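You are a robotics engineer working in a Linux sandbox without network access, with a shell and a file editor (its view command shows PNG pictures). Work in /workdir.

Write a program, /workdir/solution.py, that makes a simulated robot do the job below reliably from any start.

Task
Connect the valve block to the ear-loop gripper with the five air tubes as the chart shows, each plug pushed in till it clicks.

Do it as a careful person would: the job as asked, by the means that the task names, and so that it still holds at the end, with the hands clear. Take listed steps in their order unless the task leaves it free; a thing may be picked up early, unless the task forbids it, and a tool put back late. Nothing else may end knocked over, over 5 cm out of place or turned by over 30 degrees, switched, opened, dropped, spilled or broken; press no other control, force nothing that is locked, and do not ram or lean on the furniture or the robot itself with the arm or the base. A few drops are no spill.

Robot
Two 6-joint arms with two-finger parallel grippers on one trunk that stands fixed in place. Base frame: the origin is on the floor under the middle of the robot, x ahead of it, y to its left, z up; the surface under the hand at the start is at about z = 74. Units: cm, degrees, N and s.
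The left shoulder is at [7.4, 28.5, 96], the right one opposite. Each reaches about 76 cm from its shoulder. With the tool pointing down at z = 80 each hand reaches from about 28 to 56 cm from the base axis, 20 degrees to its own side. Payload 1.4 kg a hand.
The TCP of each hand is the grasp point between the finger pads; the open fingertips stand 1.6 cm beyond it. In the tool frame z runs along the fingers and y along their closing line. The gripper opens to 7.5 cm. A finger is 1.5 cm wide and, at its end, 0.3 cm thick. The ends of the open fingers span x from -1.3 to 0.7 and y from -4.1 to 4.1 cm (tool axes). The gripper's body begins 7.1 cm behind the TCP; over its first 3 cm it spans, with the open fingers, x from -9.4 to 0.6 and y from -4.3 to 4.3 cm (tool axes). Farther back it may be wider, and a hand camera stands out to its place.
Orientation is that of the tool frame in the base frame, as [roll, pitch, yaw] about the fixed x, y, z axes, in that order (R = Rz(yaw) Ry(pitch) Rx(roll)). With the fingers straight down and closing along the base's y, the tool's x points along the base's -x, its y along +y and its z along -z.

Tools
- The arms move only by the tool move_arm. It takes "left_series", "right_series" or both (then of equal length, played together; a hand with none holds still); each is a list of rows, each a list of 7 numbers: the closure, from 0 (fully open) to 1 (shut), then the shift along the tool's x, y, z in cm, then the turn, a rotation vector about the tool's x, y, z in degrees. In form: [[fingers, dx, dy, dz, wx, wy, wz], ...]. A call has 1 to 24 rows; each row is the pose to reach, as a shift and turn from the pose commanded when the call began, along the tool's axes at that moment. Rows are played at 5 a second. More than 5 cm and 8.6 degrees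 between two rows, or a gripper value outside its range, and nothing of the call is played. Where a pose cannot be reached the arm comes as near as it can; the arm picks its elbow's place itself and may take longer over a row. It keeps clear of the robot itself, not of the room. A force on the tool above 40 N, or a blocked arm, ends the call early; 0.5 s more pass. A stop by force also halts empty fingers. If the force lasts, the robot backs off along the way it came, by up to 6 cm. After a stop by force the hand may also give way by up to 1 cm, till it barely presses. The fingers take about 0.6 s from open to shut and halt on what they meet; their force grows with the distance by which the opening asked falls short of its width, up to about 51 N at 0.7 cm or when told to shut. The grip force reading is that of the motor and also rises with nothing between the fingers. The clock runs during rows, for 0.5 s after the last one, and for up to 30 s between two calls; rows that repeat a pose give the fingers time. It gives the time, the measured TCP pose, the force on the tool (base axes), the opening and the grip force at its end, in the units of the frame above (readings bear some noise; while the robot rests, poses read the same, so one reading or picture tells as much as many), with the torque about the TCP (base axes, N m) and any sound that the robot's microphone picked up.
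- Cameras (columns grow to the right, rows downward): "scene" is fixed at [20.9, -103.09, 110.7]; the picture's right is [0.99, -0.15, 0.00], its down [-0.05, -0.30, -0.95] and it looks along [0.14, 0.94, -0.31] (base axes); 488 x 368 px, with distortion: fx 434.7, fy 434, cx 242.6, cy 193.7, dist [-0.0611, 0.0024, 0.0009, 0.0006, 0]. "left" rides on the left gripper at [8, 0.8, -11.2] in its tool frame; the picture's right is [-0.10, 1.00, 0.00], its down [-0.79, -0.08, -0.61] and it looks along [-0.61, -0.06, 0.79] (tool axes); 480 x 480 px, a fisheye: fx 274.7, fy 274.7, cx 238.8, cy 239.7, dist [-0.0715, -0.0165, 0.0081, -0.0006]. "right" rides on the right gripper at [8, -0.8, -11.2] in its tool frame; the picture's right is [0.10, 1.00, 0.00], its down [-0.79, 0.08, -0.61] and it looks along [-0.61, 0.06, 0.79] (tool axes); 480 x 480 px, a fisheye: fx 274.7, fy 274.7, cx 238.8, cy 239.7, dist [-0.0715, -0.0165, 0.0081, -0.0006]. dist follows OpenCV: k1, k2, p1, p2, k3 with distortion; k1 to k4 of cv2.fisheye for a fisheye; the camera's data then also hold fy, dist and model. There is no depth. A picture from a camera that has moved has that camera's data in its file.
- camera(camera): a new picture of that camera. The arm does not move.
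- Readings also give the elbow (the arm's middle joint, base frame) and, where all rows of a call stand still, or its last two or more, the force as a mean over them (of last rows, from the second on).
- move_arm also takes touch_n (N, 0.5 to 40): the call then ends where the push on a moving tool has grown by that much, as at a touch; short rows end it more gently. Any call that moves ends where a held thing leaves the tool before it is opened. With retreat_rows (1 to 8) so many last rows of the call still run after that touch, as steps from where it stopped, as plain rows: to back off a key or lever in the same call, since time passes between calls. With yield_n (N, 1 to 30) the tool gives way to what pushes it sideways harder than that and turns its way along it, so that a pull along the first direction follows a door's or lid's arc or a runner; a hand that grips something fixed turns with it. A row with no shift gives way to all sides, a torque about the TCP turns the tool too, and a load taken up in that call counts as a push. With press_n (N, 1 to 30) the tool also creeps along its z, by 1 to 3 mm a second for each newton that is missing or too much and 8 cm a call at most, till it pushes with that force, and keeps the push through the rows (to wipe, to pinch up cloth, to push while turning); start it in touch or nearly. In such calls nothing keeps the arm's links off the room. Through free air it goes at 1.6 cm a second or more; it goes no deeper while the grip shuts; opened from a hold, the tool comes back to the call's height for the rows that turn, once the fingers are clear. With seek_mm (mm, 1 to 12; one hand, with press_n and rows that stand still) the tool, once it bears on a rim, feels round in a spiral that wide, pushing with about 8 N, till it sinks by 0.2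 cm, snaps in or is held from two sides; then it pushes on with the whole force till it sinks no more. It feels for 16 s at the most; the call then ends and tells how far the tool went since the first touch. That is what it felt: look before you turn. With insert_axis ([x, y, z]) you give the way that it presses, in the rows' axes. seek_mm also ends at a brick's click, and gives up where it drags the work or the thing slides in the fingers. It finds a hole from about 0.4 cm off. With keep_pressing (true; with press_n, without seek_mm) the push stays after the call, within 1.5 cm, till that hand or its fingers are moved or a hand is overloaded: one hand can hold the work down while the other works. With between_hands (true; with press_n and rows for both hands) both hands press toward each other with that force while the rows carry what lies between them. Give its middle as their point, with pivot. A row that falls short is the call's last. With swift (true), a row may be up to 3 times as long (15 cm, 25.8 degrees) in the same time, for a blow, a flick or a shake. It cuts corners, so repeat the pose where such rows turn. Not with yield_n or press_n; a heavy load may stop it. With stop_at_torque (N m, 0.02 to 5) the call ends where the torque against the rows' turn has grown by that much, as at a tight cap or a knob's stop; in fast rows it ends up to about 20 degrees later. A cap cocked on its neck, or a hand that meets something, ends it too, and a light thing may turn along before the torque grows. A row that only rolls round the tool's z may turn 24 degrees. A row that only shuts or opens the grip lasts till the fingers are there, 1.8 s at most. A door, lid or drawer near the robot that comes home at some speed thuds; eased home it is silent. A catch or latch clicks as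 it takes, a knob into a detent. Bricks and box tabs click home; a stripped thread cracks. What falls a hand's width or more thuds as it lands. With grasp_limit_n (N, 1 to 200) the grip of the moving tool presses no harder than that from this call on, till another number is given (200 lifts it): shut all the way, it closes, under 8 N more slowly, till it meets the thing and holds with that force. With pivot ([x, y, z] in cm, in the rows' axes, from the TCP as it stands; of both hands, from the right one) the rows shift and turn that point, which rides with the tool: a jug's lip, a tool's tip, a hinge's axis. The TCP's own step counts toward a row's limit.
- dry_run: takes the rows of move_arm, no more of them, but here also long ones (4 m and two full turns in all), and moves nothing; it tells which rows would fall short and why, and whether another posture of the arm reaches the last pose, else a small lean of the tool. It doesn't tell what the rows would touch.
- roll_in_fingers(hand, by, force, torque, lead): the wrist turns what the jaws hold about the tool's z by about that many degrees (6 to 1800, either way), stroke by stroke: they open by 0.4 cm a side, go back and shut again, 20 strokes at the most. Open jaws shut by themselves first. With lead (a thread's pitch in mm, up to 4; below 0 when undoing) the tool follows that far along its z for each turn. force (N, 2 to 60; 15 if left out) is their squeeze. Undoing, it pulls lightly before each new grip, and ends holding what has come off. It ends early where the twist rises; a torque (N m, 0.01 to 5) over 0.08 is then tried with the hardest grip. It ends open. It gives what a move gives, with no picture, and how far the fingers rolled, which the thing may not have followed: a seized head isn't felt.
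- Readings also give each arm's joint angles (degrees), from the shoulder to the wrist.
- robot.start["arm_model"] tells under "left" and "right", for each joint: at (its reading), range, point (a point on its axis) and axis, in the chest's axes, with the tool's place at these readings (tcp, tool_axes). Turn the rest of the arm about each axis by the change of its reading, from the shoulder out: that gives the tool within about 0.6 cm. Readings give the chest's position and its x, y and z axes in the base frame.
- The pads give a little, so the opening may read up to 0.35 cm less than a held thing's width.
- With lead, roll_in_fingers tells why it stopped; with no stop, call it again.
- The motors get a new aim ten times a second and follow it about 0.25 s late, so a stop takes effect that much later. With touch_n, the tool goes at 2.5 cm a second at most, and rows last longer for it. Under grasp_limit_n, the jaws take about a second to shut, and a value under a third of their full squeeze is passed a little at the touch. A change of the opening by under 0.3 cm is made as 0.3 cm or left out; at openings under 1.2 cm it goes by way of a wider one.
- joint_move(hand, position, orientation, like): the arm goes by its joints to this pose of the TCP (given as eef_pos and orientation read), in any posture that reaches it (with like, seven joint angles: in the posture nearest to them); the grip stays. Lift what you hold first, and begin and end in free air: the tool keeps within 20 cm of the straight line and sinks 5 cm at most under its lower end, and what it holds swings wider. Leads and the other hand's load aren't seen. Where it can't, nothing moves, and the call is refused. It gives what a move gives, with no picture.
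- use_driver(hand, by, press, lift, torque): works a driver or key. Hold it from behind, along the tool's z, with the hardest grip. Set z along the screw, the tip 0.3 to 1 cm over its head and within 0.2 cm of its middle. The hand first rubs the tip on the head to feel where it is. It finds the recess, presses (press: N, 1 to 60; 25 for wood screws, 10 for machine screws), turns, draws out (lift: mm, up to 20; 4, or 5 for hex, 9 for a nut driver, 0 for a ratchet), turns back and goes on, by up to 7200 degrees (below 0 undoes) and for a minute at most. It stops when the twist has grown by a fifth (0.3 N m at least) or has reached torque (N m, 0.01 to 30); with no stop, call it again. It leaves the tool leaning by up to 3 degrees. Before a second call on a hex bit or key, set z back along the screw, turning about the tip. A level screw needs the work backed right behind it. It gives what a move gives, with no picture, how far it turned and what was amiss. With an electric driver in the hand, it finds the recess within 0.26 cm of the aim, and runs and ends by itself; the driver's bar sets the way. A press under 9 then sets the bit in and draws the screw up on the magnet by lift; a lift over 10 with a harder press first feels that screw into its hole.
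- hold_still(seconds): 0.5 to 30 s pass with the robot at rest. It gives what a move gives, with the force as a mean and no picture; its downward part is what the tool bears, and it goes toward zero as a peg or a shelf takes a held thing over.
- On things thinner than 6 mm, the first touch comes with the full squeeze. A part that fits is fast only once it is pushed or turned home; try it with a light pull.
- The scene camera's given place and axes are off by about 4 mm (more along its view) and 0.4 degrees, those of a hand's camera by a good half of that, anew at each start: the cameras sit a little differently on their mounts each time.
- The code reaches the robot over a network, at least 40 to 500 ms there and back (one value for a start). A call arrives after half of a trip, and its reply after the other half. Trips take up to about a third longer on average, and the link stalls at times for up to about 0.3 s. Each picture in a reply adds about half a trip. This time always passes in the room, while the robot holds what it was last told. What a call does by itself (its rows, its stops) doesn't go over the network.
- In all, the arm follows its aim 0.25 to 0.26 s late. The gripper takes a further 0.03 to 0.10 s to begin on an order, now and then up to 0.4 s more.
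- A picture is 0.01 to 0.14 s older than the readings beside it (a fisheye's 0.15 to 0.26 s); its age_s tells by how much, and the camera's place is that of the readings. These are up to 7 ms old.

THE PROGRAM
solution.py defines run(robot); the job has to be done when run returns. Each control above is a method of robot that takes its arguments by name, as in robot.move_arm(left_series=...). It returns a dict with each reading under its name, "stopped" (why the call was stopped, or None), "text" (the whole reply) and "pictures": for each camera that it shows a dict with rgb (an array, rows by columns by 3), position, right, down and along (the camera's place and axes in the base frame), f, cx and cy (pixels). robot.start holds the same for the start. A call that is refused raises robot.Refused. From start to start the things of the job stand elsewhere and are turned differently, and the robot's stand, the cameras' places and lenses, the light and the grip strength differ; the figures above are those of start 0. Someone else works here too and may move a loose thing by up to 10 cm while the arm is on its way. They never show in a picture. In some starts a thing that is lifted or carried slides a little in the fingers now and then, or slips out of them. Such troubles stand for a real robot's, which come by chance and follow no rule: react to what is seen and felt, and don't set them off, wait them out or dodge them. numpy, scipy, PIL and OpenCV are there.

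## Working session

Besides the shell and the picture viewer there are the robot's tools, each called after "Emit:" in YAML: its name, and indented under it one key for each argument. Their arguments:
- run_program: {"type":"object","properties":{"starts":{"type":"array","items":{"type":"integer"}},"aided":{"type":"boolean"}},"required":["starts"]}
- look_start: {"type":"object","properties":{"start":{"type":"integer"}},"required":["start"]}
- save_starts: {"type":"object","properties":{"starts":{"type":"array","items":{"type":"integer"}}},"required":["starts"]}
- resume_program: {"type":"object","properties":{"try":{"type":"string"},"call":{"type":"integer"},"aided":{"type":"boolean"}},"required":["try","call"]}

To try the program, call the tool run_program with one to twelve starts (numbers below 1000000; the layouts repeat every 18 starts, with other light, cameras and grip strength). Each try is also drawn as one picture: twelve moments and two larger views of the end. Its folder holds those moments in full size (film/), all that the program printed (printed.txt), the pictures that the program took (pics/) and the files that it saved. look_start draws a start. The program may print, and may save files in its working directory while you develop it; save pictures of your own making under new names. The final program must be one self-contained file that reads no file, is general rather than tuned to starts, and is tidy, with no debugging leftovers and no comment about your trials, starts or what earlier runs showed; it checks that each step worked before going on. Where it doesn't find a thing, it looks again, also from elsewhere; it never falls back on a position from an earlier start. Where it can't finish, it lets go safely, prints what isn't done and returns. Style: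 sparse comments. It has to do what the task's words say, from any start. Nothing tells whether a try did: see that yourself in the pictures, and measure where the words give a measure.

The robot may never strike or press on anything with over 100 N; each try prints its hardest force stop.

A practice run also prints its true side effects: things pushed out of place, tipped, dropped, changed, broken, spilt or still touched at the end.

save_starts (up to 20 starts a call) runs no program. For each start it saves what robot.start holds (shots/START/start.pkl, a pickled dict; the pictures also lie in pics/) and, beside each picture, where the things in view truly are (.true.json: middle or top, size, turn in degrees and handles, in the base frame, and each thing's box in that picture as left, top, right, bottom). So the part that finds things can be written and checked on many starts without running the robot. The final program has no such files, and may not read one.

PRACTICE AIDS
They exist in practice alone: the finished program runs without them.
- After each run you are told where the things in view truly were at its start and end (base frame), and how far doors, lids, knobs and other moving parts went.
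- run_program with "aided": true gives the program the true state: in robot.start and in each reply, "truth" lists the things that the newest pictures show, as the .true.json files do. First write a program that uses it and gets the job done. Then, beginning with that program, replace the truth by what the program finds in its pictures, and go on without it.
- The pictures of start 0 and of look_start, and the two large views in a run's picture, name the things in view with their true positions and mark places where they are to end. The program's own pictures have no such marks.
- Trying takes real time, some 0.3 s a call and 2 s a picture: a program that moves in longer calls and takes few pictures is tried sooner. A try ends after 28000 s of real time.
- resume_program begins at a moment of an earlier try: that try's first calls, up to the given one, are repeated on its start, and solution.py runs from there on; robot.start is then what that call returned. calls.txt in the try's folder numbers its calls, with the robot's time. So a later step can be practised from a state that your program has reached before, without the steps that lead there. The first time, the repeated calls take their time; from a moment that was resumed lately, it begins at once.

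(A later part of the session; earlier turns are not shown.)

View /workdir/runs/009_start1/film.png

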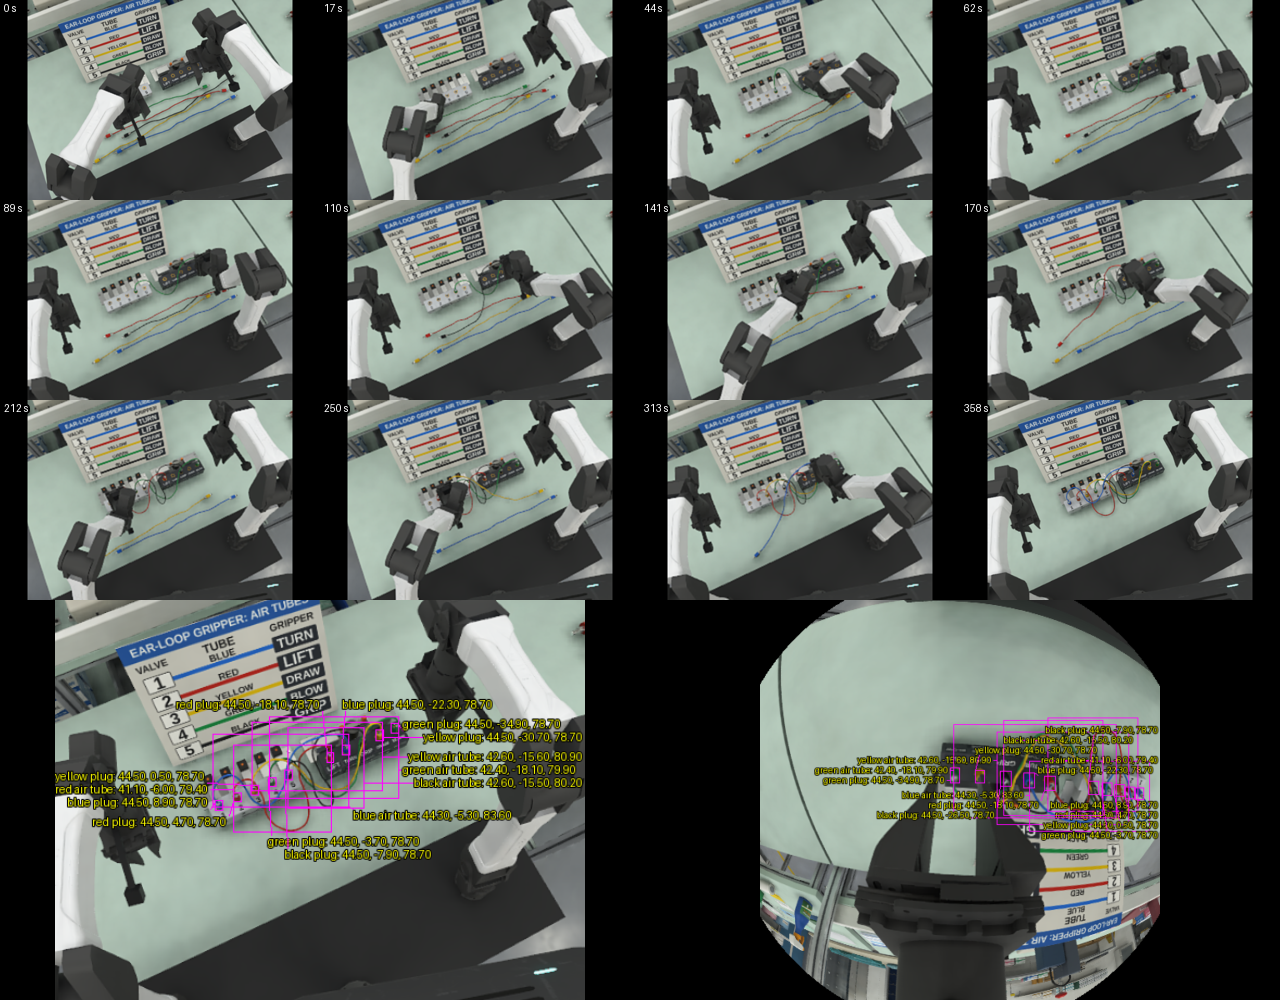

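```bash
cd /workdir && ls && wc -l src/*.py && cat src/a_base.py src/b_view.py
```

```text
__pycache__
arm.py
blk0.pkl
blk0.py
blk1.pkl
blk1.py
blk2.pkl
blk2.py
build.py
cal1.pkl
cal1.py
cal2.py
cam.py
dev.py
ed.py
exp1.py
geo1.py
geo2.py
kin.py
lg.py
lim.py
mont.py
pics
pv.py
runs
shots
solution.py
src
start0
stiff.py
stiff2.py
t1.py
t2.py
t3.py
t4.py
t4b.py
t5.py
t6.py
v
  108 src/a_base.py
  111 src/b_view.py
   90 src/c_block.py
  217 src/d_arm.py
   38 src/dbg.py
  402 src/e_job.py
  966 total
"""Connect the valve block to the ear-loop gripper with the five air tubes.

Units are cm, degrees and N. The left hand serves the valve block, the right hand the gripper's block.
"""
import base64
import itertools
from dataclasses import dataclass

import cv2
import numpy as np
from scipy.optimize import least_squares
from scipy.spatial.transform import Rotation

PORTS = {"valve": ["1", "2", "3", "4", "5"], "gripper": ["LIFT", "TURN", "GRIP", "DRAW", "BLOW"]}
CHART = {"blue": ("1", "TURN"), "red": ("2", "LIFT"), "yellow": ("3", "DRAW"),
         "green": ("4", "BLOW"), "black": ("5", "GRIP")}
COLOURS = ["blue", "red", "yellow", "green", "black"]
CHROMA = np.array([[.14, .28, .57], [.67, .17, .16], [.52, .39, .08], [.18, .52, .30]]) - 1 / 3

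UP = np.array([0., 0., 1.])
TABLE = 74.0
LYING = TABLE + 0.7
BLOCK_TOP = TABLE + 4.0
PITCH, FRONT = 4.2, 3.423
STEM_TIP, STEM = 2.4, 1.4

# A plug is held with the tool tilted along it, so that the hand clears the table at the pick and at the port.
TILT = 35.0
AXIS = np.array([np.cos(np.radians(TILT)), 0, np.sin(np.radians(TILT))])
BELOW = np.array([-AXIS[2], 0, AXIS[0]])
HELD = np.array([0.07, 0, 1.46])


class Trouble(Exception):
    """A step did not work; the job goes on from a new survey."""


def unit(v):
    return np.asarray(v, float) / np.linalg.norm(v)


def turn(vector):
    return Rotation.from_rotvec(vector, degrees=True).as_matrix()


def turn_of(R):
    return Rotation.from_matrix(R).as_rotvec(degrees=True)


def align(a, b):
    v = np.cross(a, b)
    return turn(v / (np.linalg.norm(v) + 1e-12) * np.degrees(np.arctan2(np.linalg.norm(v), a @ b)))


def level(heading):
    h = np.radians(heading)
    return np.stack([np.cos(h), np.sin(h), 0 * h], -1)


def tool_turn(heading, tilt=0.0, lean=0.0):
    """Fingers down with the camera towards the heading, tips tilted that way and leaned to its left."""
    return turn(UP * heading) @ turn([lean, 0, 0]) @ turn([0, -tilt, 0]) @ np.diag([1., -1., -1.])


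def port_turn(yaw):
    """The tool's turn that sets a held plug upright, with the hand in front of the block."""
    return tool_turn(yaw + 180, TILT - 90)


def plane(centre, along, across, half_along, half_across, step):
    a, b = (np.arange(-round(h / step), round(h / step) + 1) * step for h in (half_along, half_across))
    return centre + a[:, None, None] * np.asarray(along) + b[None, :, None] * np.asarray(across)


def box_points(low, high):
    return np.array(list(itertools.product(*zip(low, high))), float)


def disc(diameter):
    return cv2.getStructuringElement(cv2.MORPH_ELLIPSE, (diameter, diameter))


@dataclass
class Pose:
    p: np.ndarray
    R: np.ndarray

    def at(self, local):
        return np.asarray(local) @ self.R.T + self.p

    def local(self, point):
        return (np.asarray(point) - self.p) @ self.R

    def moved(self, shift):
        return Pose(self.p + shift, self.R)

    @property
    def yaw(self):
        return np.degrees(np.arctan2(self.R[1, 0], self.R[0, 0]))


@dataclass
class Plug:
    colour: str
    p: np.ndarray
    heading: float
    score: float
    view: "View"
class View:
    """A fisheye picture of a hand's camera, with the camera's and the tool's place."""

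    def __init__(self, picture, camera, tool=None, hand=None):
        self.rgb = np.asarray(picture["rgb"], np.float32)
        self.f = np.array([picture["f"], picture.get("fy", picture["f"])])
        self.c = np.array([picture["cx"], picture["cy"]])
        self.k = np.array(picture["dist"])
        self.camera, self.tool, self.hand = camera, tool, hand
        self.grey = self.rgb.mean(2)
        self.brass = self.rgb[..., 0] - self.rgb[..., 2]
        self._tints = None

    def _warp(self, t):
        return 1 + t ** 2 * np.polyval(self.k[::-1], t ** 2)

    def project(self, points):
        X = self.camera.local(points)
        r = np.hypot(X[..., 0], X[..., 1]) + 1e-9
        t = np.minimum(np.arctan2(r, X[..., 2]), 1.6)
        return X[..., :2] * (t * self._warp(t) / r)[..., None] * self.f + self.c

    def rays(self, pixels):
        m = (np.asarray(pixels, float) - self.c) / self.f
        t = r = np.hypot(m[..., 0], m[..., 1]) + 1e-9
        for _ in range(10):
            t = r / self._warp(t)
        return np.concatenate([m * (np.sin(t) / r)[..., None], np.cos(t)[..., None]], -1) @ self.camera.R.T

    def sample(self, image, points):
        uv = self.project(points).astype(np.float32)
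        return cv2.remap(image, uv[..., 0], uv[..., 1], cv2.INTER_LINEAR)

    def open_part(self, boxes=()):
        """Pixels that show neither the hand, the lens's rim nor one of these boxes."""
        mask = np.zeros(self.grey.shape, np.uint8)
        cv2.circle(mask, tuple(int(v) for v in self.c), 268, 1, -1)
        for outline in self.hand:
            cv2.fillPoly(mask, [np.round(outline).astype(np.int32)], 0)
        for pose, low, high in boxes:
            ys = np.linspace(low[1], high[1], 7)
            for y0, y1 in zip(ys, ys[1:]):
                corners = pose.at(box_points([low[0], y0, low[2]], [high[0], y1, high[2]]))
                if self.camera.local(corners)[:, 2].min() > 0:
                    cv2.fillConvexPoly(mask, cv2.convexHull(np.round(self.project(corners)).astype(np.int32)), 0)
        return mask.astype(np.float32)

    def tints(self):
        """How much of each tube colour every pixel has, and last how far it is from the bare table."""
        if self._tints is None:
            bench = plane(np.array([33, self.camera.p[1], TABLE]), [1, 0, 0], [0, 1, 0], 13, 14, 0.5)
            seen = self.sample(self.rgb, bench)[self.sample(self.open_part(), bench) > 0.9]
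            seen = seen[seen[:, 1] >= np.percentile(seen[:, 1], 30)] if len(seen) > 30 else self.rgb[:180].reshape(-1, 3)
            n = self.rgb / np.median(seen, 0)
            light = n.mean(2)
            chroma = (n + 0.02) / (3 * light + 0.06)[..., None] - 1 / 3
            size = np.linalg.norm(CHROMA, axis=1)
            along = chroma @ (CHROMA / size[:, None]).T
            pure = along > 0.9 * np.linalg.norm(chroma, axis=2, keepdims=True)
            tints = np.clip(along / size * 1.25, 0, 1) * pure * (along == along.max(2, keepdims=True))
            tints *= np.clip(n.max(2, keepdims=True) / 0.1 - 1, 0, 1)
            shade = cv2.medianBlur(np.uint8(np.clip(light * 160, 110, 255)), 61) / 160
            black = np.clip((0.75 - light / shade) / 0.35, 0, 1) * np.clip(2 - 4 * tints.max(2), 0, 1)
            odd = np.clip(np.abs(n / shade[..., None] - 1).max(2) * 4, 0, 1)
            self._tints = [np.float32(m) for m in (*tints.transpose(2, 0, 1), black, odd)]
        return self._tints

    def plugs(self, centre, half, boxes, colours=COLOURS):
        """The plugs that lie on the table around this centre."""
        step = 0.1
        grid = plane(np.array([*centre[:2], LYING]), [1, 0, 0], [0, 1, 0], *half, step)
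        uv = self.project(grid).astype(np.float32)
        shown = self.open_part(boxes)
        found = []
        for colour in colours:
            tint = cv2.remap(self.tints()[COLOURS.index(colour)] * shown, uv[..., 0], uv[..., 1], cv2.INTER_LINEAR)
            solid = cv2.morphologyEx(np.uint8(tint > 0.5), cv2.MORPH_OPEN, disc(11))
            count, labels, stats, _ = cv2.connectedComponentsWithStats(solid)
            for k in range(1, count):
                if 1.7 < stats[k, 4] * step ** 2 < 8 and stats[k, 2:4].max() * step < 4.2:
                    plug = self._fit_plug(colour, grid[labels == k].mean(0), shown)
                    if plug.score > 0.45:
                        found.append(plug)
        return sorted(found, key=lambda plug: -plug.score)

    def _fit_plug(self, colour, centre, shown):
        """The stem points away from the nut and the tube; all round there should be bare table."""
        tint, odd = self.tints()[COLOURS.index(colour)] * shown, self.tints()[-1] * shown
        metal = odd * (1 - 0.6 * np.max(self.tints()[:-1], 0))
        headings = np.arange(0, 360, 2.0)
        along, across = level(headings)[:, None], level(headings + 90)[:, None]

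        def mean(image, lengths, widths):
            s, t = np.array(list(itertools.product(lengths, widths))).T
            return self.sample(image, centre + s[:, None] * along + t[:, None] * across).mean(1)

        tube = mean(tint, np.arange(-3.1, -2.2, 0.15), [-0.15, 0, 0.15])
        nut = mean(metal, np.arange(-1.9, -1.2, 0.15), np.arange(-0.45, 0.5, 0.15))
        stem = mean(metal, np.arange(1.25, 2.1, 0.15), [-0.15, 0, 0.15])
        body = mean(tint, [-0.85, -0.7, 0.7, 0.85], [-0.6, -0.45, 0.45, 0.6])
        flank = mean(tint, [-0.7, -0.35, 0, 0.35, 0.7], [-0.95, 0.95])
        fit = tube + nut + 0.5 * stem + 1.5 * (body - flank)
        fit = np.convolve(np.r_[fit[-2:], fit, fit[:2]], [1, 2, 3, 2, 1], "valid")
        k = fit.argmax()
        core = mean(tint, [-0.5, 0, 0.5], [-0.3, 0, 0.3])[k]
        spill = max(mean(tint, [-0.8, -0.4, 0, 0.4, 0.8], [side])[k] for side in (-1.55, 1.55))
        spill = max(spill, mean(tint, [1.7, 2.0, 2.3], [-0.5, 0, 0.5])[k])
        bare = (mean(shown - odd, [2.4], [0]).mean() + 0.01) / (mean(shown, [2.4], [0]).mean() + 0.02)
        parts = np.clip([4 * core - 2.6, 1.4 - 2 * spill, 3 * bare, 2 * nut[k], 0.5 + tube[k]], 0, 1)
        score = parts.prod()
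        return Plug(colour, centre, headings[k], score, self)
```

```bash
cd /workdir && cat src/d_arm.py
```

```text
class Arm:
    """Kinematics, calibration and the commanded pose of one arm.

    Joint vectors are as the motors read them; poses are true ones, that is with the calibrated joint offsets.
    """

    JOINTS = [0, 1, 3, 4, 5, 6]
    STIFFNESS = np.array([67, 67, 67, 8.3, 8.3, 8.3])
    FRICTION = np.array([0.17, 0.72, 0.55, 0.27, 0.35, 0.25])
    FINGERTIPS = np.array([[0.69, -3.96, 1.6], [0.69, 3.96, 1.6]])
    FINGERS = [[(242, 199), (233, 201), (219, 232), (146, 316), (140, 345), (242, 345)],
               [(235, 199), (244, 201), (258, 228), (316, 276), (342, 330), (235, 345)]]

    def __init__(self, robot, side, block):
        self.robot, self.side, self.block = robot, side, block
        self.sign = 1 if side == "left" else -1
        start, model = robot.start, robot.start["arm_model"][side]
        chest = Pose(np.array(start["chest position"]), np.array(start["chest axes"]).T)
        self.zero, self.limits = (np.array(model[key])[self.JOINTS] for key in ("at", "range"))
        self.points = chest.at(np.array(model["point"])[self.JOINTS])
        self.axes = np.array([unit(chest.R @ model["axis"][j]) for j in self.JOINTS])
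        self.home = Pose(chest.at(model["tcp"]), Rotation.from_matrix(chest.R @ np.array(model["tool_axes"]).T).as_matrix())
        self.offset = np.zeros(6)
        self.sag = np.zeros(6)
        self.closure = 0.0
        self.note(start)
        self.aim = self.q
        picture, tool = start["pictures"][side], self.tool()
        axes = Rotation.from_matrix(np.c_[picture["right"], picture["down"], picture["along"]]).as_matrix()
        self.mount = Pose(tool.local(picture["position"]), tool.R.T @ axes)
        self.finger_shift = np.zeros(2)
        self.sightings = []

    def chain(self, q):
        """The tool's pose at these angles, and a point and the axis of each joint."""
        link, points, axes = Pose(np.zeros(3), np.eye(3)), [], []
        for point, R, axis in zip(self.points, turn(self.axes * (q - self.zero)[:, None]), self.axes):
            points.append(link.at(point))
            axes.append(link.R @ axis)
            link = Pose(link.at(point - R @ point), link.R @ R)
        return Pose(link.at(self.home.p), link.R @ self.home.R), np.array(points), np.array(axes)

    def angles(self, pose, q):
        for _ in range(40):
            tool, points, axes = self.chain(q)
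            error = np.r_[pose.p - tool.p, np.radians(turn_of(pose.R @ tool.R.T)) * 15]
            if np.linalg.norm(error) < 0.002:
                return q
            J = np.r_[np.cross(axes, tool.p - points).T, 15 * axes.T]
            step = np.degrees(np.linalg.solve(J.T @ J + 0.3 * np.eye(6), J.T @ error))
            q = q + step * min(1, 25 / np.abs(step).max())
        return None

    def tool(self, q=None):
        return self.chain((self.q if q is None else q) + self.offset)[0]

    def reach(self, pose, margin=1.0):
        """Joint angles for this pose, or None where they come closer than the margin to a limit."""
        bearing = np.degrees(np.arctan2(*(pose.p - self.points[0])[1::-1]))
        q = self.angles(pose, np.array([-bearing, 25, 85, 50, 90, 0]))
        if q is not None:
            q = q - self.offset
            if np.minimum(q - self.limits[:, 0], self.limits[:, 1] - q).min() >= margin:
                return q
        return None

    def need(self, pose):
        q = self.reach(pose)
        if q is None:
            raise Trouble(f"the {self.side} arm does not reach {pose.p.round(1)}")
        return q

    def note(self, reply):
        read = np.array(reply[f"{self.side}_joint angles"])[self.JOINTS]
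        pose = Pose(np.array(reply[f"{self.side}_eef_pos"]),
                    Rotation.from_euler("xyz", reply[f"{self.side}_orientation"], degrees=True).as_matrix())
        q = self.angles(pose, read)
        self.q = read if q is None else q
        self.width = reply[f"{self.side}_grip_width"]

    def open_to(self, width):
        self.closure = float(np.clip(1 - width / 7.5, 0, 1))

    def trail(self, way):
        """How far the joints stay behind their aims when they move this way."""
        return self.sag + self.FRICTION * np.sign(way) * (np.abs(way) > 0.05)

    def lead(self, path):
        return [q + self.trail(q - last) for last, q in zip([self.q] + path, path)]

    def learn_sag(self, way):
        """After a move through free air; a wide gap means that the command is not where it was thought to be."""
        gap = self.aim - self.q - self.trail(way)
        self.aim = self.aim - (gap - np.clip(gap, -0.9, 0.9))
        self.sag = np.clip(self.sag + 0.2 * np.clip(gap, -0.6, 0.6) * (np.abs(way) > 2), -1, 1)

    def run_up(self, pose, back):
        """A last stretch of the way to this pose along which no joint stands still, as a change of angles."""
        q = self.need(pose)
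        tool, points, axes = self.chain(q + self.offset)
        J = np.r_[np.cross(axes, tool.at(HELD) - points).T * np.pi / 180, axes.T]
        ways = [np.linalg.solve(J, np.r_[-back, spin]) for spin in itertools.product((0, -2, 2, -4, 4), repeat=3)]
        ways = [way for way in ways if np.all((q - way > self.limits[:, 0]) & (q - way < self.limits[:, 1]))] or ways[:1]
        return max(ways, key=lambda way: np.minimum(np.abs(way) / [1, 1.6, 2, 2.5, 2.5, 1.5], 1).sum() - 0.02 * np.abs(way).sum())

    def glide(self, pose, way, trail):
        """Aims for a steady approach. Short steps stick and slip; this ends the same way each time."""
        q = self.need(pose)
        return [q - way] * 2 + [q - way * left + trail for left in np.linspace(5 / 6, 0, 6)]

    def pressing(self, force):
        """What to add to the aims so that the soft joints press a held plug straight down with this force."""
        tool, points, axes = self.chain(self.q + self.offset)
        torques = np.cross(axes, tool.at(HELD) - points) @ (-UP * force) / 100
        return np.degrees(torques / self.STIFFNESS)

    def steps(self, aims, pace):
        """The aims, with as many between them as the row limits ask for."""
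        out, last = [], self.aim
        for aim in aims:
            for count in itertools.count(1):
                between = [last + (aim - last) * k / count for k in range(count + 1)]
                poses = [self.chain(q)[0] for q in between]
                if all(np.linalg.norm(b.p - a.p) < 4.5 * pace and np.linalg.norm(turn_of(a.R.T @ b.R)) < 8.2 * pace
                       for a, b in zip(poses, poses[1:])):
                    break
            out += between[1:]
            last = aim
        return out

    def rows(self, aims):
        start = self.chain(self.aim)[0]
        poses = [self.chain(aim)[0] for aim in aims]
        return [[self.closure, *map(float, start.local(pose.p)), *map(float, turn_of(start.R.T @ pose.R))] for pose in poses]

    def view(self, picture, q=None):
        tool = self.tool(q)
        spread = self.width * np.array([9.5, -0.8])
        hand = [np.array(finger) + way * spread for finger, way in zip(self.FINGERS, (-1, 1))]
        hand.append(np.array([(85., 316.), (400, 316), (400, 480), (85, 480)]))
        hand = [(outline - [239.5, 0]) * [self.sign, 1] + [239.5, 0] + self.finger_shift for outline in hand]
        return View(picture, Pose(tool.at(self.mount.p), tool.R @ self.mount.R), tool, hand)

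    def look(self):
        reply = self.robot.camera(camera=self.side)
        DBG.picture(self, reply)  #D
        return self.view(reply["pictures"][self.side])

    def calibrate_mount(self, views):
        """Place the camera by where the open fingertips show; the brightest of several pictures sets them off."""
        light = np.max([view.rgb.max(2) for view in views], 0)
        light = cv2.resize(light, None, fx=4, fy=4, interpolation=cv2.INTER_CUBIC)
        view = views[-1]
        expected = view.project(view.tool.at(self.FINGERTIPS))
        tips = []
        for x, y in np.int32(4 * expected):
            window = light[y - 44:y + 56, x - 40:x + 40]
            _, labels = cv2.connectedComponents(np.uint8(window < np.percentile(window, [8, 80]).mean()))
            finger = labels == np.bincount(labels[-1], labels[-1] > 0).argmax()
            top = finger.any(1).argmax()
            tips.append([(x - 39.5 + np.nonzero(finger[top:top + 14])[1].mean()) / 4 - 0.5, (y - 44 + top) / 4 - 0.5])
        across = [np.eye(3) - np.outer(ray, ray) for ray in view.rays(tips) @ view.tool.R]
        place = np.linalg.solve(sum(across), sum(A @ tip for A, tip in zip(across, self.FINGERTIPS)))
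        print(self.side, "mount", place - self.mount.p)  #D
        if np.linalg.norm(place - self.mount.p) < 1.0:
            self.mount.p = place
            self.finger_shift = np.mean(tips - expected, 0)

    def sight(self, view, block_pose):
        """Remember where the camera stood as seen from the block."""
        self.sightings.append((self.q, Pose(block_pose.local(view.camera.p), block_pose.R.T @ view.camera.R)))

    def calibrate_joints(self):
        """Fit the joint offsets and the level block's place to all sightings."""
        def block_pose(x):
            return Pose(np.array([x[6], x[7], BLOCK_TOP]), turn(UP * x[8]))

        def errors(x):
            out, block = [x[:6] / [0.5, 0.6, 0.6, 3, 3, 3]], block_pose(x)
            for q, camera in self.sightings:
                tool = self.chain(q + x[:6])[0]
                out += [(tool.at(self.mount.p) - block.at(camera.p)) / 0.2,
                        turn_of(tool.R @ self.mount.R @ (block.R @ camera.R).T) / 0.6]
            return np.concatenate(out)

        fit = least_squares(errors, np.r_[self.offset, self.block.pose.p[:2], self.block.pose.yaw], loss="soft_l1")
        self.offset, self.block.pose = fit.x[:6], block_pose(fit.x)
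        print(self.side, "offsets", self.offset, "block", fit.x[6:], "res", np.abs(fit.fun[6:]).reshape(-1, 6).max(0))  #D


def play(robot, plans, pace=1.0, hold=0):
    """Run the arms' aims together and return what was heard."""
    series = {arm: arm.steps(aims, pace) for arm, aims in plans.items()}
    count = max(map(len, series.values())) + hold
    heard = ""
    for first in range(0, count, 24):
        part = {arm: (aims + aims[-1:] * count)[first:min(first + 24, count)] for arm, aims in series.items()}
        reply = robot.move_arm(**{f"{arm.side}_series": arm.rows(aims) for arm, aims in part.items()})
        DBG.move(reply)  #D
        heard += "".join(line for line in reply["text"].splitlines() if line.startswith("heard"))
        for arm, aims in part.items():
            arm.note(reply)
            arm.aim = arm.q if reply["stopped"] else aims[-1]
        if reply["stopped"]:
            raise Trouble(f"a move was stopped: {reply['stopped']}")
    return heard


def hand_points(width):
    """Points on the outside of the hand and its camera, in the tool frame."""
    z = np.arange(1.6, -20, -1.0)
    knots = [-20, -11, -10, -7.1, -5.5, -2.5, 1.6]
    back = np.interp(z, knots, [-8.5, -8.5, -9.4, -9.4, -7, -4.4, -1.0])
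    half = np.interp(z, knots, [4, 4, 4.6, 4.4, width / 2 + 2.4, width / 2 + 1.7, width / 2 + 0.3])
    points = [(b + (0.7 - b) * u, h * v, depth) for depth, b, h in zip(z, back, half)
              for u in np.linspace(0, 1, 6) for v in (-1, -0.5, 0, 0.5, 1) if u in (0, 1) or abs(v) == 1]
    return np.array(points + list(itertools.product(np.arange(1.5, 11, 1.5), (-2.6, 0, 2.6), (-14.5, -12, -9.8))))
```

```bash
cd /workdir && cat src/e_job.py
```

```text
class Job:
    SLAB = (Pose(np.zeros(3), np.eye(3)), np.array([-20, -43, 79.5]), np.array([17.2, 43, 86]))
    OPENING = 2.7

    def __init__(self, robot):
        self.robot = robot
        self.arms = [Arm(robot, "left", Block("valve")), Arm(robot, "right", Block("gripper"))]
        self.seated = set()
        self.views = []
        self.hand = hand_points(self.OPENING)
        self.holding = None

    # ---- moving

    def boxes(self, margin=0.0):
        return [box for arm in self.arms if arm.block.pose for box in arm.block.boxes(margin)]

    def clearance(self, tool):
        """The hand's distance from the blocks, the chart and the robot's stand, and its body's from the table."""
        points = tool.at(self.hand)
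        gaps = [np.maximum(low - pose.local(points), pose.local(points) - high).max(1).min()
                for pose, low, high in self.boxes() + [self.SLAB]]
        return min(*gaps, points[self.hand[:, 2] < -5, 2].min() - TABLE)

    def follow(self, paths, pace=1.0, hold=0):
        ways = {arm: path[-1] - ([arm.q] + path)[-2] for arm, path in paths.items()}
        play(self.robot, {arm: arm.lead(path) for arm, path in paths.items()}, pace, hold)
        for arm, path in paths.items():
            miss = np.linalg.norm(arm.tool().p - arm.tool(path[-1]).p)
            DBG.lag(arm, path[-1])  #D
            arm.learn_sag(ways[arm])
            if miss > 3:
                raise Trouble(f"the {arm.side} hand fell short by {miss:.1f} cm")

    def go(self, arm, *poses, pace=1.0, hold=0):
        self.follow({arm: [arm.need(pose) for pose in poses]}, pace, hold)

    def route(self, arm, pose, start=None):
        """A joint path to this pose, over as much extra height as keeps the hand clear."""
        start = arm.q if start is None else start
        goal, here = arm.need(pose), arm.tool(start)
        room = min(2.5, self.clearance(here), self.clearance(pose)) - 0.3
        for first, last in ((0, 0), (4, 0), (0, 4), (4, 4), (9, 4), (4, 9), (9, 9), (14, 14)):
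            ends = [arm.reach(p.moved(UP * rise)) for p, rise in ((here, first), (pose, last))]
            if any(q is None for q in ends):
                continue
            tools = [arm.tool(q) for q in np.linspace(*ends, 14)]
            floor = min(here.p[2], pose.p[2], TABLE + 8) - 0.5
            if all(self.clearance(tool) > room and tool.p[2] > floor for tool in tools):
                return ends[:1] * (first > 0) + ends[1:] * (last > 0) + [goal]
        raise Trouble(f"no clear way for the {arm.side} hand")

    def travel(self, goals):
        self.follow({arm: self.route(arm, pose) for arm, pose in goals.items()})

    def grip(self, arm, width):
        arm.open_to(width)
        play(self.robot, {arm: [arm.aim]}, hold=3)

    @staticmethod
    def perch(arm, shift=(0, 0, 0)):
        return Pose(np.array([34, -6 + 28 * arm.sign, 99.]) + shift, tool_turn(180))

    # ---- finding the blocks

    def prepare(self):
        """Find each block, and calibrate each arm and its camera on it."""
        views = {arm: [arm.view(self.robot.start["pictures"][arm.side])] for arm in self.arms}
        for shift in ([0, 0, 0], [-5, 5, 2], [3, -5, 0], [-4, 11, 4], [-4, -11, 4]):
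            self.travel({arm: Pose(np.array([41, -9.5 + 14 * arm.sign, 94]) + shift, tool_turn(180, -25))
                         for arm in self.arms})
            for arm in self.arms:
                views[arm].append(arm.look())
                pose = None if arm.block.pose else arm.block.search(views[arm][-1])
                if pose:
                    arm.sight(views[arm][-1], pose)
                    arm.block.pose = pose
                    arm.calibrate_joints()
            if all(arm.block.pose for arm in self.arms):
                break
        else:
            raise Trouble("a block was not found")
        for place, swing, tilt in (([-5, 0, 10], 0, -55), ([-6, 4, 11], -25, -35)):
            self.travel({arm: Pose(arm.block.pose.at(np.multiply(place, [1, arm.sign, 1])),
                                   tool_turn(arm.block.pose.yaw + 180 + swing * arm.sign, tilt)) for arm in self.arms})
            for arm in self.arms:
                view = arm.look()
                views[arm].append(view)
                pose = arm.block.locate(view, arm.block.pose, 8) or arm.block.search(view)
                if pose:
                    arm.sight(view, pose)
                    arm.calibrate_joints()
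        for arm in self.arms:
            arm.calibrate_mount(views[arm])
            arm.calibrate_joints()

    # ---- finding the plugs

    def missing(self):
        return [(colour, arm) for colour in COLOURS for arm in self.arms if (colour, arm.side) not in self.seated]

    def survey(self):
        """The loose plugs by colour, from left to right; where one does not show, look from other places too."""
        self.views, found = [], []
        wanted = {colour: sum(c == colour for c, _ in self.missing()) for colour in COLOURS}
        for shift in ([0, 0, 0], [9, -9, -2], [-4, 9, -2], [13, 8, 0]):
            goals = {arm: self.perch(arm, np.multiply(shift, [1, arm.sign, 1])) for arm in self.arms}
            goals = {arm: pose for arm, pose in goals.items() if np.linalg.norm(arm.tool().p - pose.p) > 2}
            for arm in goals:
                arm.open_to(self.OPENING)
            if goals:
                self.travel(goals)
            for arm in self.arms:
                self.views.append(arm.look())
                seen = self.views[-1].plugs([36, arm.tool().p[1]], (24, 34), self.boxes(0.5))
                found += [plug for plug in seen if plug.score > 0.62]
            found.sort(key=lambda plug: np.linalg.norm(plug.p - plug.view.camera.p) / 100 - plug.score)
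            loose = {colour: [] for colour in COLOURS}
            for plug in found:
                same = loose[plug.colour]
                if len(same) < wanted[plug.colour] and all(np.linalg.norm(plug.p - p.p) > 4 for p in same):
                    same.append(plug)
            complete = {colour: sorted(plugs, key=lambda plug: -plug.p[1]) for colour, plugs in loose.items()
                        if plugs and len(plugs) == wanted[colour]}
            begun = [colour for colour in COLOURS if wanted[colour] == 1]
            DBG.survey(loose)  #D
            if complete and all(colour in complete for colour in begun):
                break
        return complete

    def choose(self, loose):
        """Finish a begun tube, else take the one nearest the blocks, first at the end that drags the other least."""
        colour = min(loose, key=lambda c: (len(loose[c]), -np.mean([plug.p[0] for plug in loose[c]])))
        pairs = list(zip([arm for c, arm in self.missing() if c == colour], loose[colour]))
        if len(pairs) == 1:
            return pairs[0]
        spans = [np.linalg.norm(arm.block.pose.at(arm.block.port_of(colour)) - other.p)
                 for (arm, _), (_, other) in zip(pairs, pairs[::-1])]
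        return pairs[int(np.argmin(spans))]

    def refind(self, arm, plug, radius):
        view = arm.look()
        near = view.plugs(plug.p, (radius, radius), self.boxes(0.2), [plug.colour])
        for other in near:
            if np.linalg.norm(other.p - plug.p) < 2 and abs((other.heading - plug.heading) % 360 - 180) < 30 \
                    and other.score < 0.62:
                other.heading += 180
        DBG.plug(arm, plug, near)  #D
        return min(near, key=lambda other: np.linalg.norm(other.p - plug.p), default=None)

    # ---- picking

    @staticmethod
    def grasp_pose(plug, grasp):
        """The tool's pose with the fingertips down on the table beside the plug."""
        swing, tilt, lean = grasp
        R = tool_turn(plug.heading + swing, tilt, lean)
        tips = box_points([-1.0, -Job.OPENING / 2 - 0.2, 1.6], [0.7, Job.OPENING / 2 + 0.2, 1.6]) @ R.T
        p = plug.p - R @ HELD
        if tilt != TILT or lean:
            p = p + R[:, 2] * (TABLE - p[2] - tips[:, 2].min()) / R[2, 2]
        return Pose(p, R)

    @staticmethod
    def hover(pose):
        return pose.moved(1.5 * UP - 5 * pose.R[:, 2])

    def feasible(self, arm, plug, grasp, margin=1.0):
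        pose = self.grasp_pose(plug, grasp)
        poses = (pose, self.hover(pose))
        return all(self.clearance(p) > 0.6 * margin for p in poses) and \
            all(arm.reach(p, 4 * margin) is not None for p in poses)

    def port_grasp(self, arm, plug, margin=1.0):
        return next((g for g in ((swing, TILT, 0) for swing in (0, 10, -10, 18, -18))
                     if self.feasible(arm, plug, g, margin)), None)

    def any_grasp(self, arm, plug):
        options = itertools.product((0, 15, -15, 30, -30, 45, -45), (0, 180), (0, 18, -18, TILT), (0, 12, -12, 24, -24))
        options = sorted(options, key=lambda o: abs(o[0]) + o[1] / 9 + abs(o[2] - 10) / 3 + 1.5 * abs(o[3]))
        return next((g for g in ((swing + flip, tilt, lean) for swing, flip, tilt, lean in options)
                     if self.feasible(arm, plug, g)), None)

    def crowded(self, plug):
        """Whether another tube lies under the plug or where the fingertips go."""
        view = plug.view
        others = np.max([t for c, t in zip(COLOURS, view.tints()) if c != plug.colour], 0) * view.open_part(self.boxes(0.2))
        along, across = level(plug.heading), level(plug.heading + 90)
        grid = plane(plug.p - 0.45 * UP - 0.3 * along, along, across, 2.2, 1.5, 0.1)
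        s, t = np.abs((grid - plug.p) @ along), np.abs((grid - plug.p) @ across)
        foreign = (view.sample(others, grid) > 0.6) & ((t > 1.0) | ((s > 1.2) & (t > 0.7)))
        print("   foreign", foreign.sum())  #D
        return foreign.sum() > 25

    def pick(self, arm, plug, for_port):
        """Take the plug and lift it. Returns the grasp, or None where it has to be laid elsewhere first."""
        plan = self.port_grasp if for_port else self.any_grasp
        arm.open_to(self.OPENING)
        for _ in range(4):
            grasp = plan(arm, plug)
            if grasp is None:
                return None
            self.travel({arm: self.hover(self.grasp_pose(plug, grasp))})
            seen = self.refind(arm, plug, 13)
            if seen is None:
                raise Trouble(f"the {plug.colour} plug is not where it was")
            settled = np.linalg.norm(seen.p - plug.p) < 2.5 and level(seen.heading) @ level(plug.heading) > 0.97
            plug.p, plug.heading, plug.view = seen.p, seen.heading, seen.view
            if settled:
                break
        else:
            raise Trouble(f"the {plug.colour} plug does not stay put")
        grasp = plan(arm, plug)
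        if grasp is None or (for_port and self.crowded(plug)):
            return None
        back = UP if for_port else -self.grasp_pose(plug, grasp).R[:, 2]
        way = arm.run_up(self.grasp_pose(plug, grasp), 2.4 * back)
        trail, height = arm.trail(way), 1.5
        for _ in range(6):
            aim = self.grasp_pose(plug, grasp).moved(height * back)
            play(self.robot, {arm: arm.glide(aim, way, trail)}, 0.7)
            seen = self.refind(arm, plug, 4)
            if seen is None:
                raise Trouble(f"the {plug.colour} plug is lost from sight")
            plug.p = seen.p
            pose = self.grasp_pose(plug, grasp)
            print("   glide", height, arm.tool().p - aim.p, turn_of(arm.tool().R @ pose.R.T))  #D
            along, across, _ = np.abs((pose.p - arm.tool().p) @ turn(UP * (plug.heading + grasp[0])))
            if height > 0:
                trail = arm.aim - arm.q
                height = -0.5 if np.linalg.norm(pose.p + height * back - arm.tool().p) < 1.2 else height
            elif along < (0.25 if for_port else 0.6) and across < 0.5:
                break
        else:
            raise Trouble(f"the hand does not settle at the {plug.colour} plug")
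        self.grip(arm, 0)
        print("   width", arm.width, arm.tool().p - pose.p)  #D
        self.holding = arm, plug, grasp
        self.go(arm, pose.moved(1.5 * UP), self.hover(pose), pace=0.7)
        if not 1.1 < arm.width < 1.8:
            raise Trouble(f"the grip on the {plug.colour} plug reads {arm.width} cm")
        return grasp

    @staticmethod
    def in_hand(view, colour):
        """How far the plug's body sits ahead of its planned place in the fingers, by its front edge."""
        step = 0.05
        tint = view.sample(view.tints()[COLOURS.index(colour)], view.tool.at(plane(HELD, AXIS, [0, 1, 0], 2.5, 0.5, step)))
        profile = np.min([strip.mean(1) for strip in np.split(tint, 3, axis=1)], 0)
        DBG.hand(view, colour, profile)  #D
        body = np.convolve(profile > 0.5, np.ones(10), "valid") == 10
        front = np.nonzero(body[:-1] & ~body[1:])[0]
        return (front[-1] + 9.5) * step - 3.5 if len(front) else None

    # ---- laying down

    def free_spot(self, arm, plug, carrier, grasp):
        """A bare place nearby from which this arm can take the plug to its port."""
        step = 0.25
        grid = plane(np.array([34., -10., TABLE + 0.3]), [1, 0, 0], [0, 1, 0], 22, 52, step)
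        bare, nearest = np.zeros(grid.shape[:2], np.uint8), np.full(grid.shape[:2], np.inf)
        for view in self.views:
            distance = np.linalg.norm(grid - view.camera.p, axis=2)
            use = (view.sample(view.open_part(self.boxes()), grid) > 0.9) & (distance < nearest)
            bare[use], nearest[use] = view.sample(view.tints()[-1], grid)[use] < 0.8, distance[use]
        room = cv2.distanceTransform(bare, cv2.DIST_L2, 5) * step
        room = cv2.erode(room, np.ones((1, 17), np.uint8))
        cost = np.linalg.norm(grid - plug.p, axis=2) + 12 * np.maximum(0, 4 - room) + 100 * (room < 2)
        for other in self.arms:
            if (plug.colour, other.side) in self.seated:
                port = other.block.pose.at(other.block.port_of(plug.colour))
                cost += 10 * np.maximum(0, np.linalg.norm(grid - port, axis=2) - 44)
        places, cost = grid[::6, ::6].reshape(-1, 3), cost[::6, ::6].ravel()
        for k in np.argsort(cost)[:300]:
            spot = Plug(plug.colour, np.r_[places[k, :2], LYING], 90 * arm.sign, 1, None)
            if self.feasible(arm, spot, (0, TILT, 0), 2.5) and self.feasible(carrier, spot, grasp):
                return spot
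        return None

    def lay_down(self, arm):
        """Lay the held plug on a free spot, for this arm to take."""
        carrier, plug, grasp = self.holding
        grasp = (180 * round(grasp[0] / 180), *grasp[1:])
        spot = self.free_spot(arm, plug, carrier, grasp) or plug
        print("   lay", spot.p, spot.heading)  #D
        pose = self.grasp_pose(spot, grasp)
        self.travel({carrier: self.hover(pose)})
        play(self.robot, {carrier: carrier.lead([carrier.need(pose.moved(UP * h)) for h in (1.3, 0)])}, 0.5)
        self.grip(carrier, self.OPENING)
        self.holding = None
        self.go(carrier, pose.moved(1.5 * UP), self.hover(pose), pace=0.7)

    # ---- plugging in

    def insert(self, arm, colour):
        block, port = arm.block, arm.block.port_of(colour)
        pose = block.pose
        ahead = self.in_hand(arm.look(), colour)
        print("   held", ahead)  #D
        if ahead is None or not -0.35 < ahead < 0.45:
            raise Trouble(f"the {colour} plug sits badly in the fingers")
        stem = HELD + AXIS * (ahead + STEM_TIP)

        def measure():
            nonlocal pose
            view = arm.look()
            if arm.width < 1.1:
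                raise Trouble(f"the {colour} plug slipped out")
            pose = block.locate(view, pose) or block.locate(view, block.pose)
            if pose is None:
                raise Trouble(f"the {block.kind} block does not show well")
            tip = pose.local(view.tool.at(stem)) - port
            print("   tip", tip, "held", round(self.in_hand(view, colour) or -9, 2), "w", arm.width, "marks", int(block.quality[0]), "tilt", turn_of(pose.R.T @ view.tool.R @ port_turn(0).T), DBG.truth(colour, view.tool.p))  #D
            return tip

        def above(*offset):
            R = pose.R @ port_turn(0)
            return Pose(pose.at(port + offset) - R @ stem, R)

        self.travel({arm: above(-1, 0, 5)})
        measure()
        way = arm.run_up(above(0, 0, 0), 2.4 * UP)
        trail = arm.trail(way)
        for depth in (0, 0, 0.3, -0.3, 0.55, -0.55):
            play(self.robot, {arm: arm.glide(above(depth, 0, 0.8), way, trail)}, 0.7)
            measure()
            trail = arm.aim - arm.q
            aims = arm.glide(above(depth, 0, -0.45), way, trail)
            play(self.robot, {arm: aims + [aims[-1] + arm.pressing(force) for force in (0, 1.5, 3, 4)]}, 0.7)
            tip = measure()
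            if tip[2] < -0.3:
                break
            play(self.robot, {arm: [aims[-1]]}, 0.7)
        else:
            raise Trouble(f"the {colour} plug does not find its port")
        home = arm.need(above(*tip[:2], -STEM)) + arm.sag
        for force in (15, 21, 27, 33):
            heard = play(self.robot, {arm: [home + arm.pressing(force)]}, 0.5, 2)
            print("   push", force, heard, arm.tool().p - arm.tool(home).p)  #D
            if "snap" in heard:
                break
        play(self.robot, {arm: [home]}, 0.8, 1)
        measure()  #D
        if "snap" not in heard:
            raise Trouble(f"the {colour} plug does not click")
        self.seated.add((colour, arm.side))
        self.holding = None
        self.grip(arm, self.OPENING)
        tool = arm.tool()
        self.go(arm, tool.moved(pose.R @ [-2.5, 0, 1]), tool.moved(pose.R @ [-6, 0, 8]), pace=0.7)

    # ---- the whole job

    def connect(self, arm, plug):
        if self.pick(arm, plug, True):
            self.insert(arm, plug.colour)
            return
        for carrier in sorted(self.arms, key=lambda a: a is not arm):
            if self.pick(carrier, plug, False):
                self.lay_down(arm)
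                return
        raise Trouble(f"no hand reaches the {plug.colour} plug")

    def recover(self, arm):
        """Back off from where a step failed, and put down what is still held."""
        for a in self.arms:
            if a.tool().p[2] < BLOCK_TOP + 6:
                self.go(a, a.tool().moved(4 * UP), pace=0.6)
        if self.holding and self.holding[0].width > 0.2:
            self.lay_down(arm)
        self.holding = None

    def work(self):
        self.prepare()
        for _ in range(16):
            if not self.missing():
                break
            loose = self.survey()
            if not loose:
                break
            arm, plug = self.choose(loose)
            DBG.task(self, arm, plug)  #D
            try:
                self.connect(arm, plug)
            except Trouble as trouble:
                print("Trying again:", trouble)
                self.recover(arm)
        self.travel({arm: self.perch(arm) for arm in self.arms})
        [arm.look() for arm in self.arms]  #D


def run(robot):
    job = Job(robot)
    DBG.begin(job)  #D
    try:
        job.work()
    except Trouble as trouble:
        print("Stopped:", trouble)
    finally:  #D
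        DBG.end(job)  #D
    for colour, arm in job.missing():
        print(f"Not done: the {colour} tube at the {arm.block.kind} block")
```

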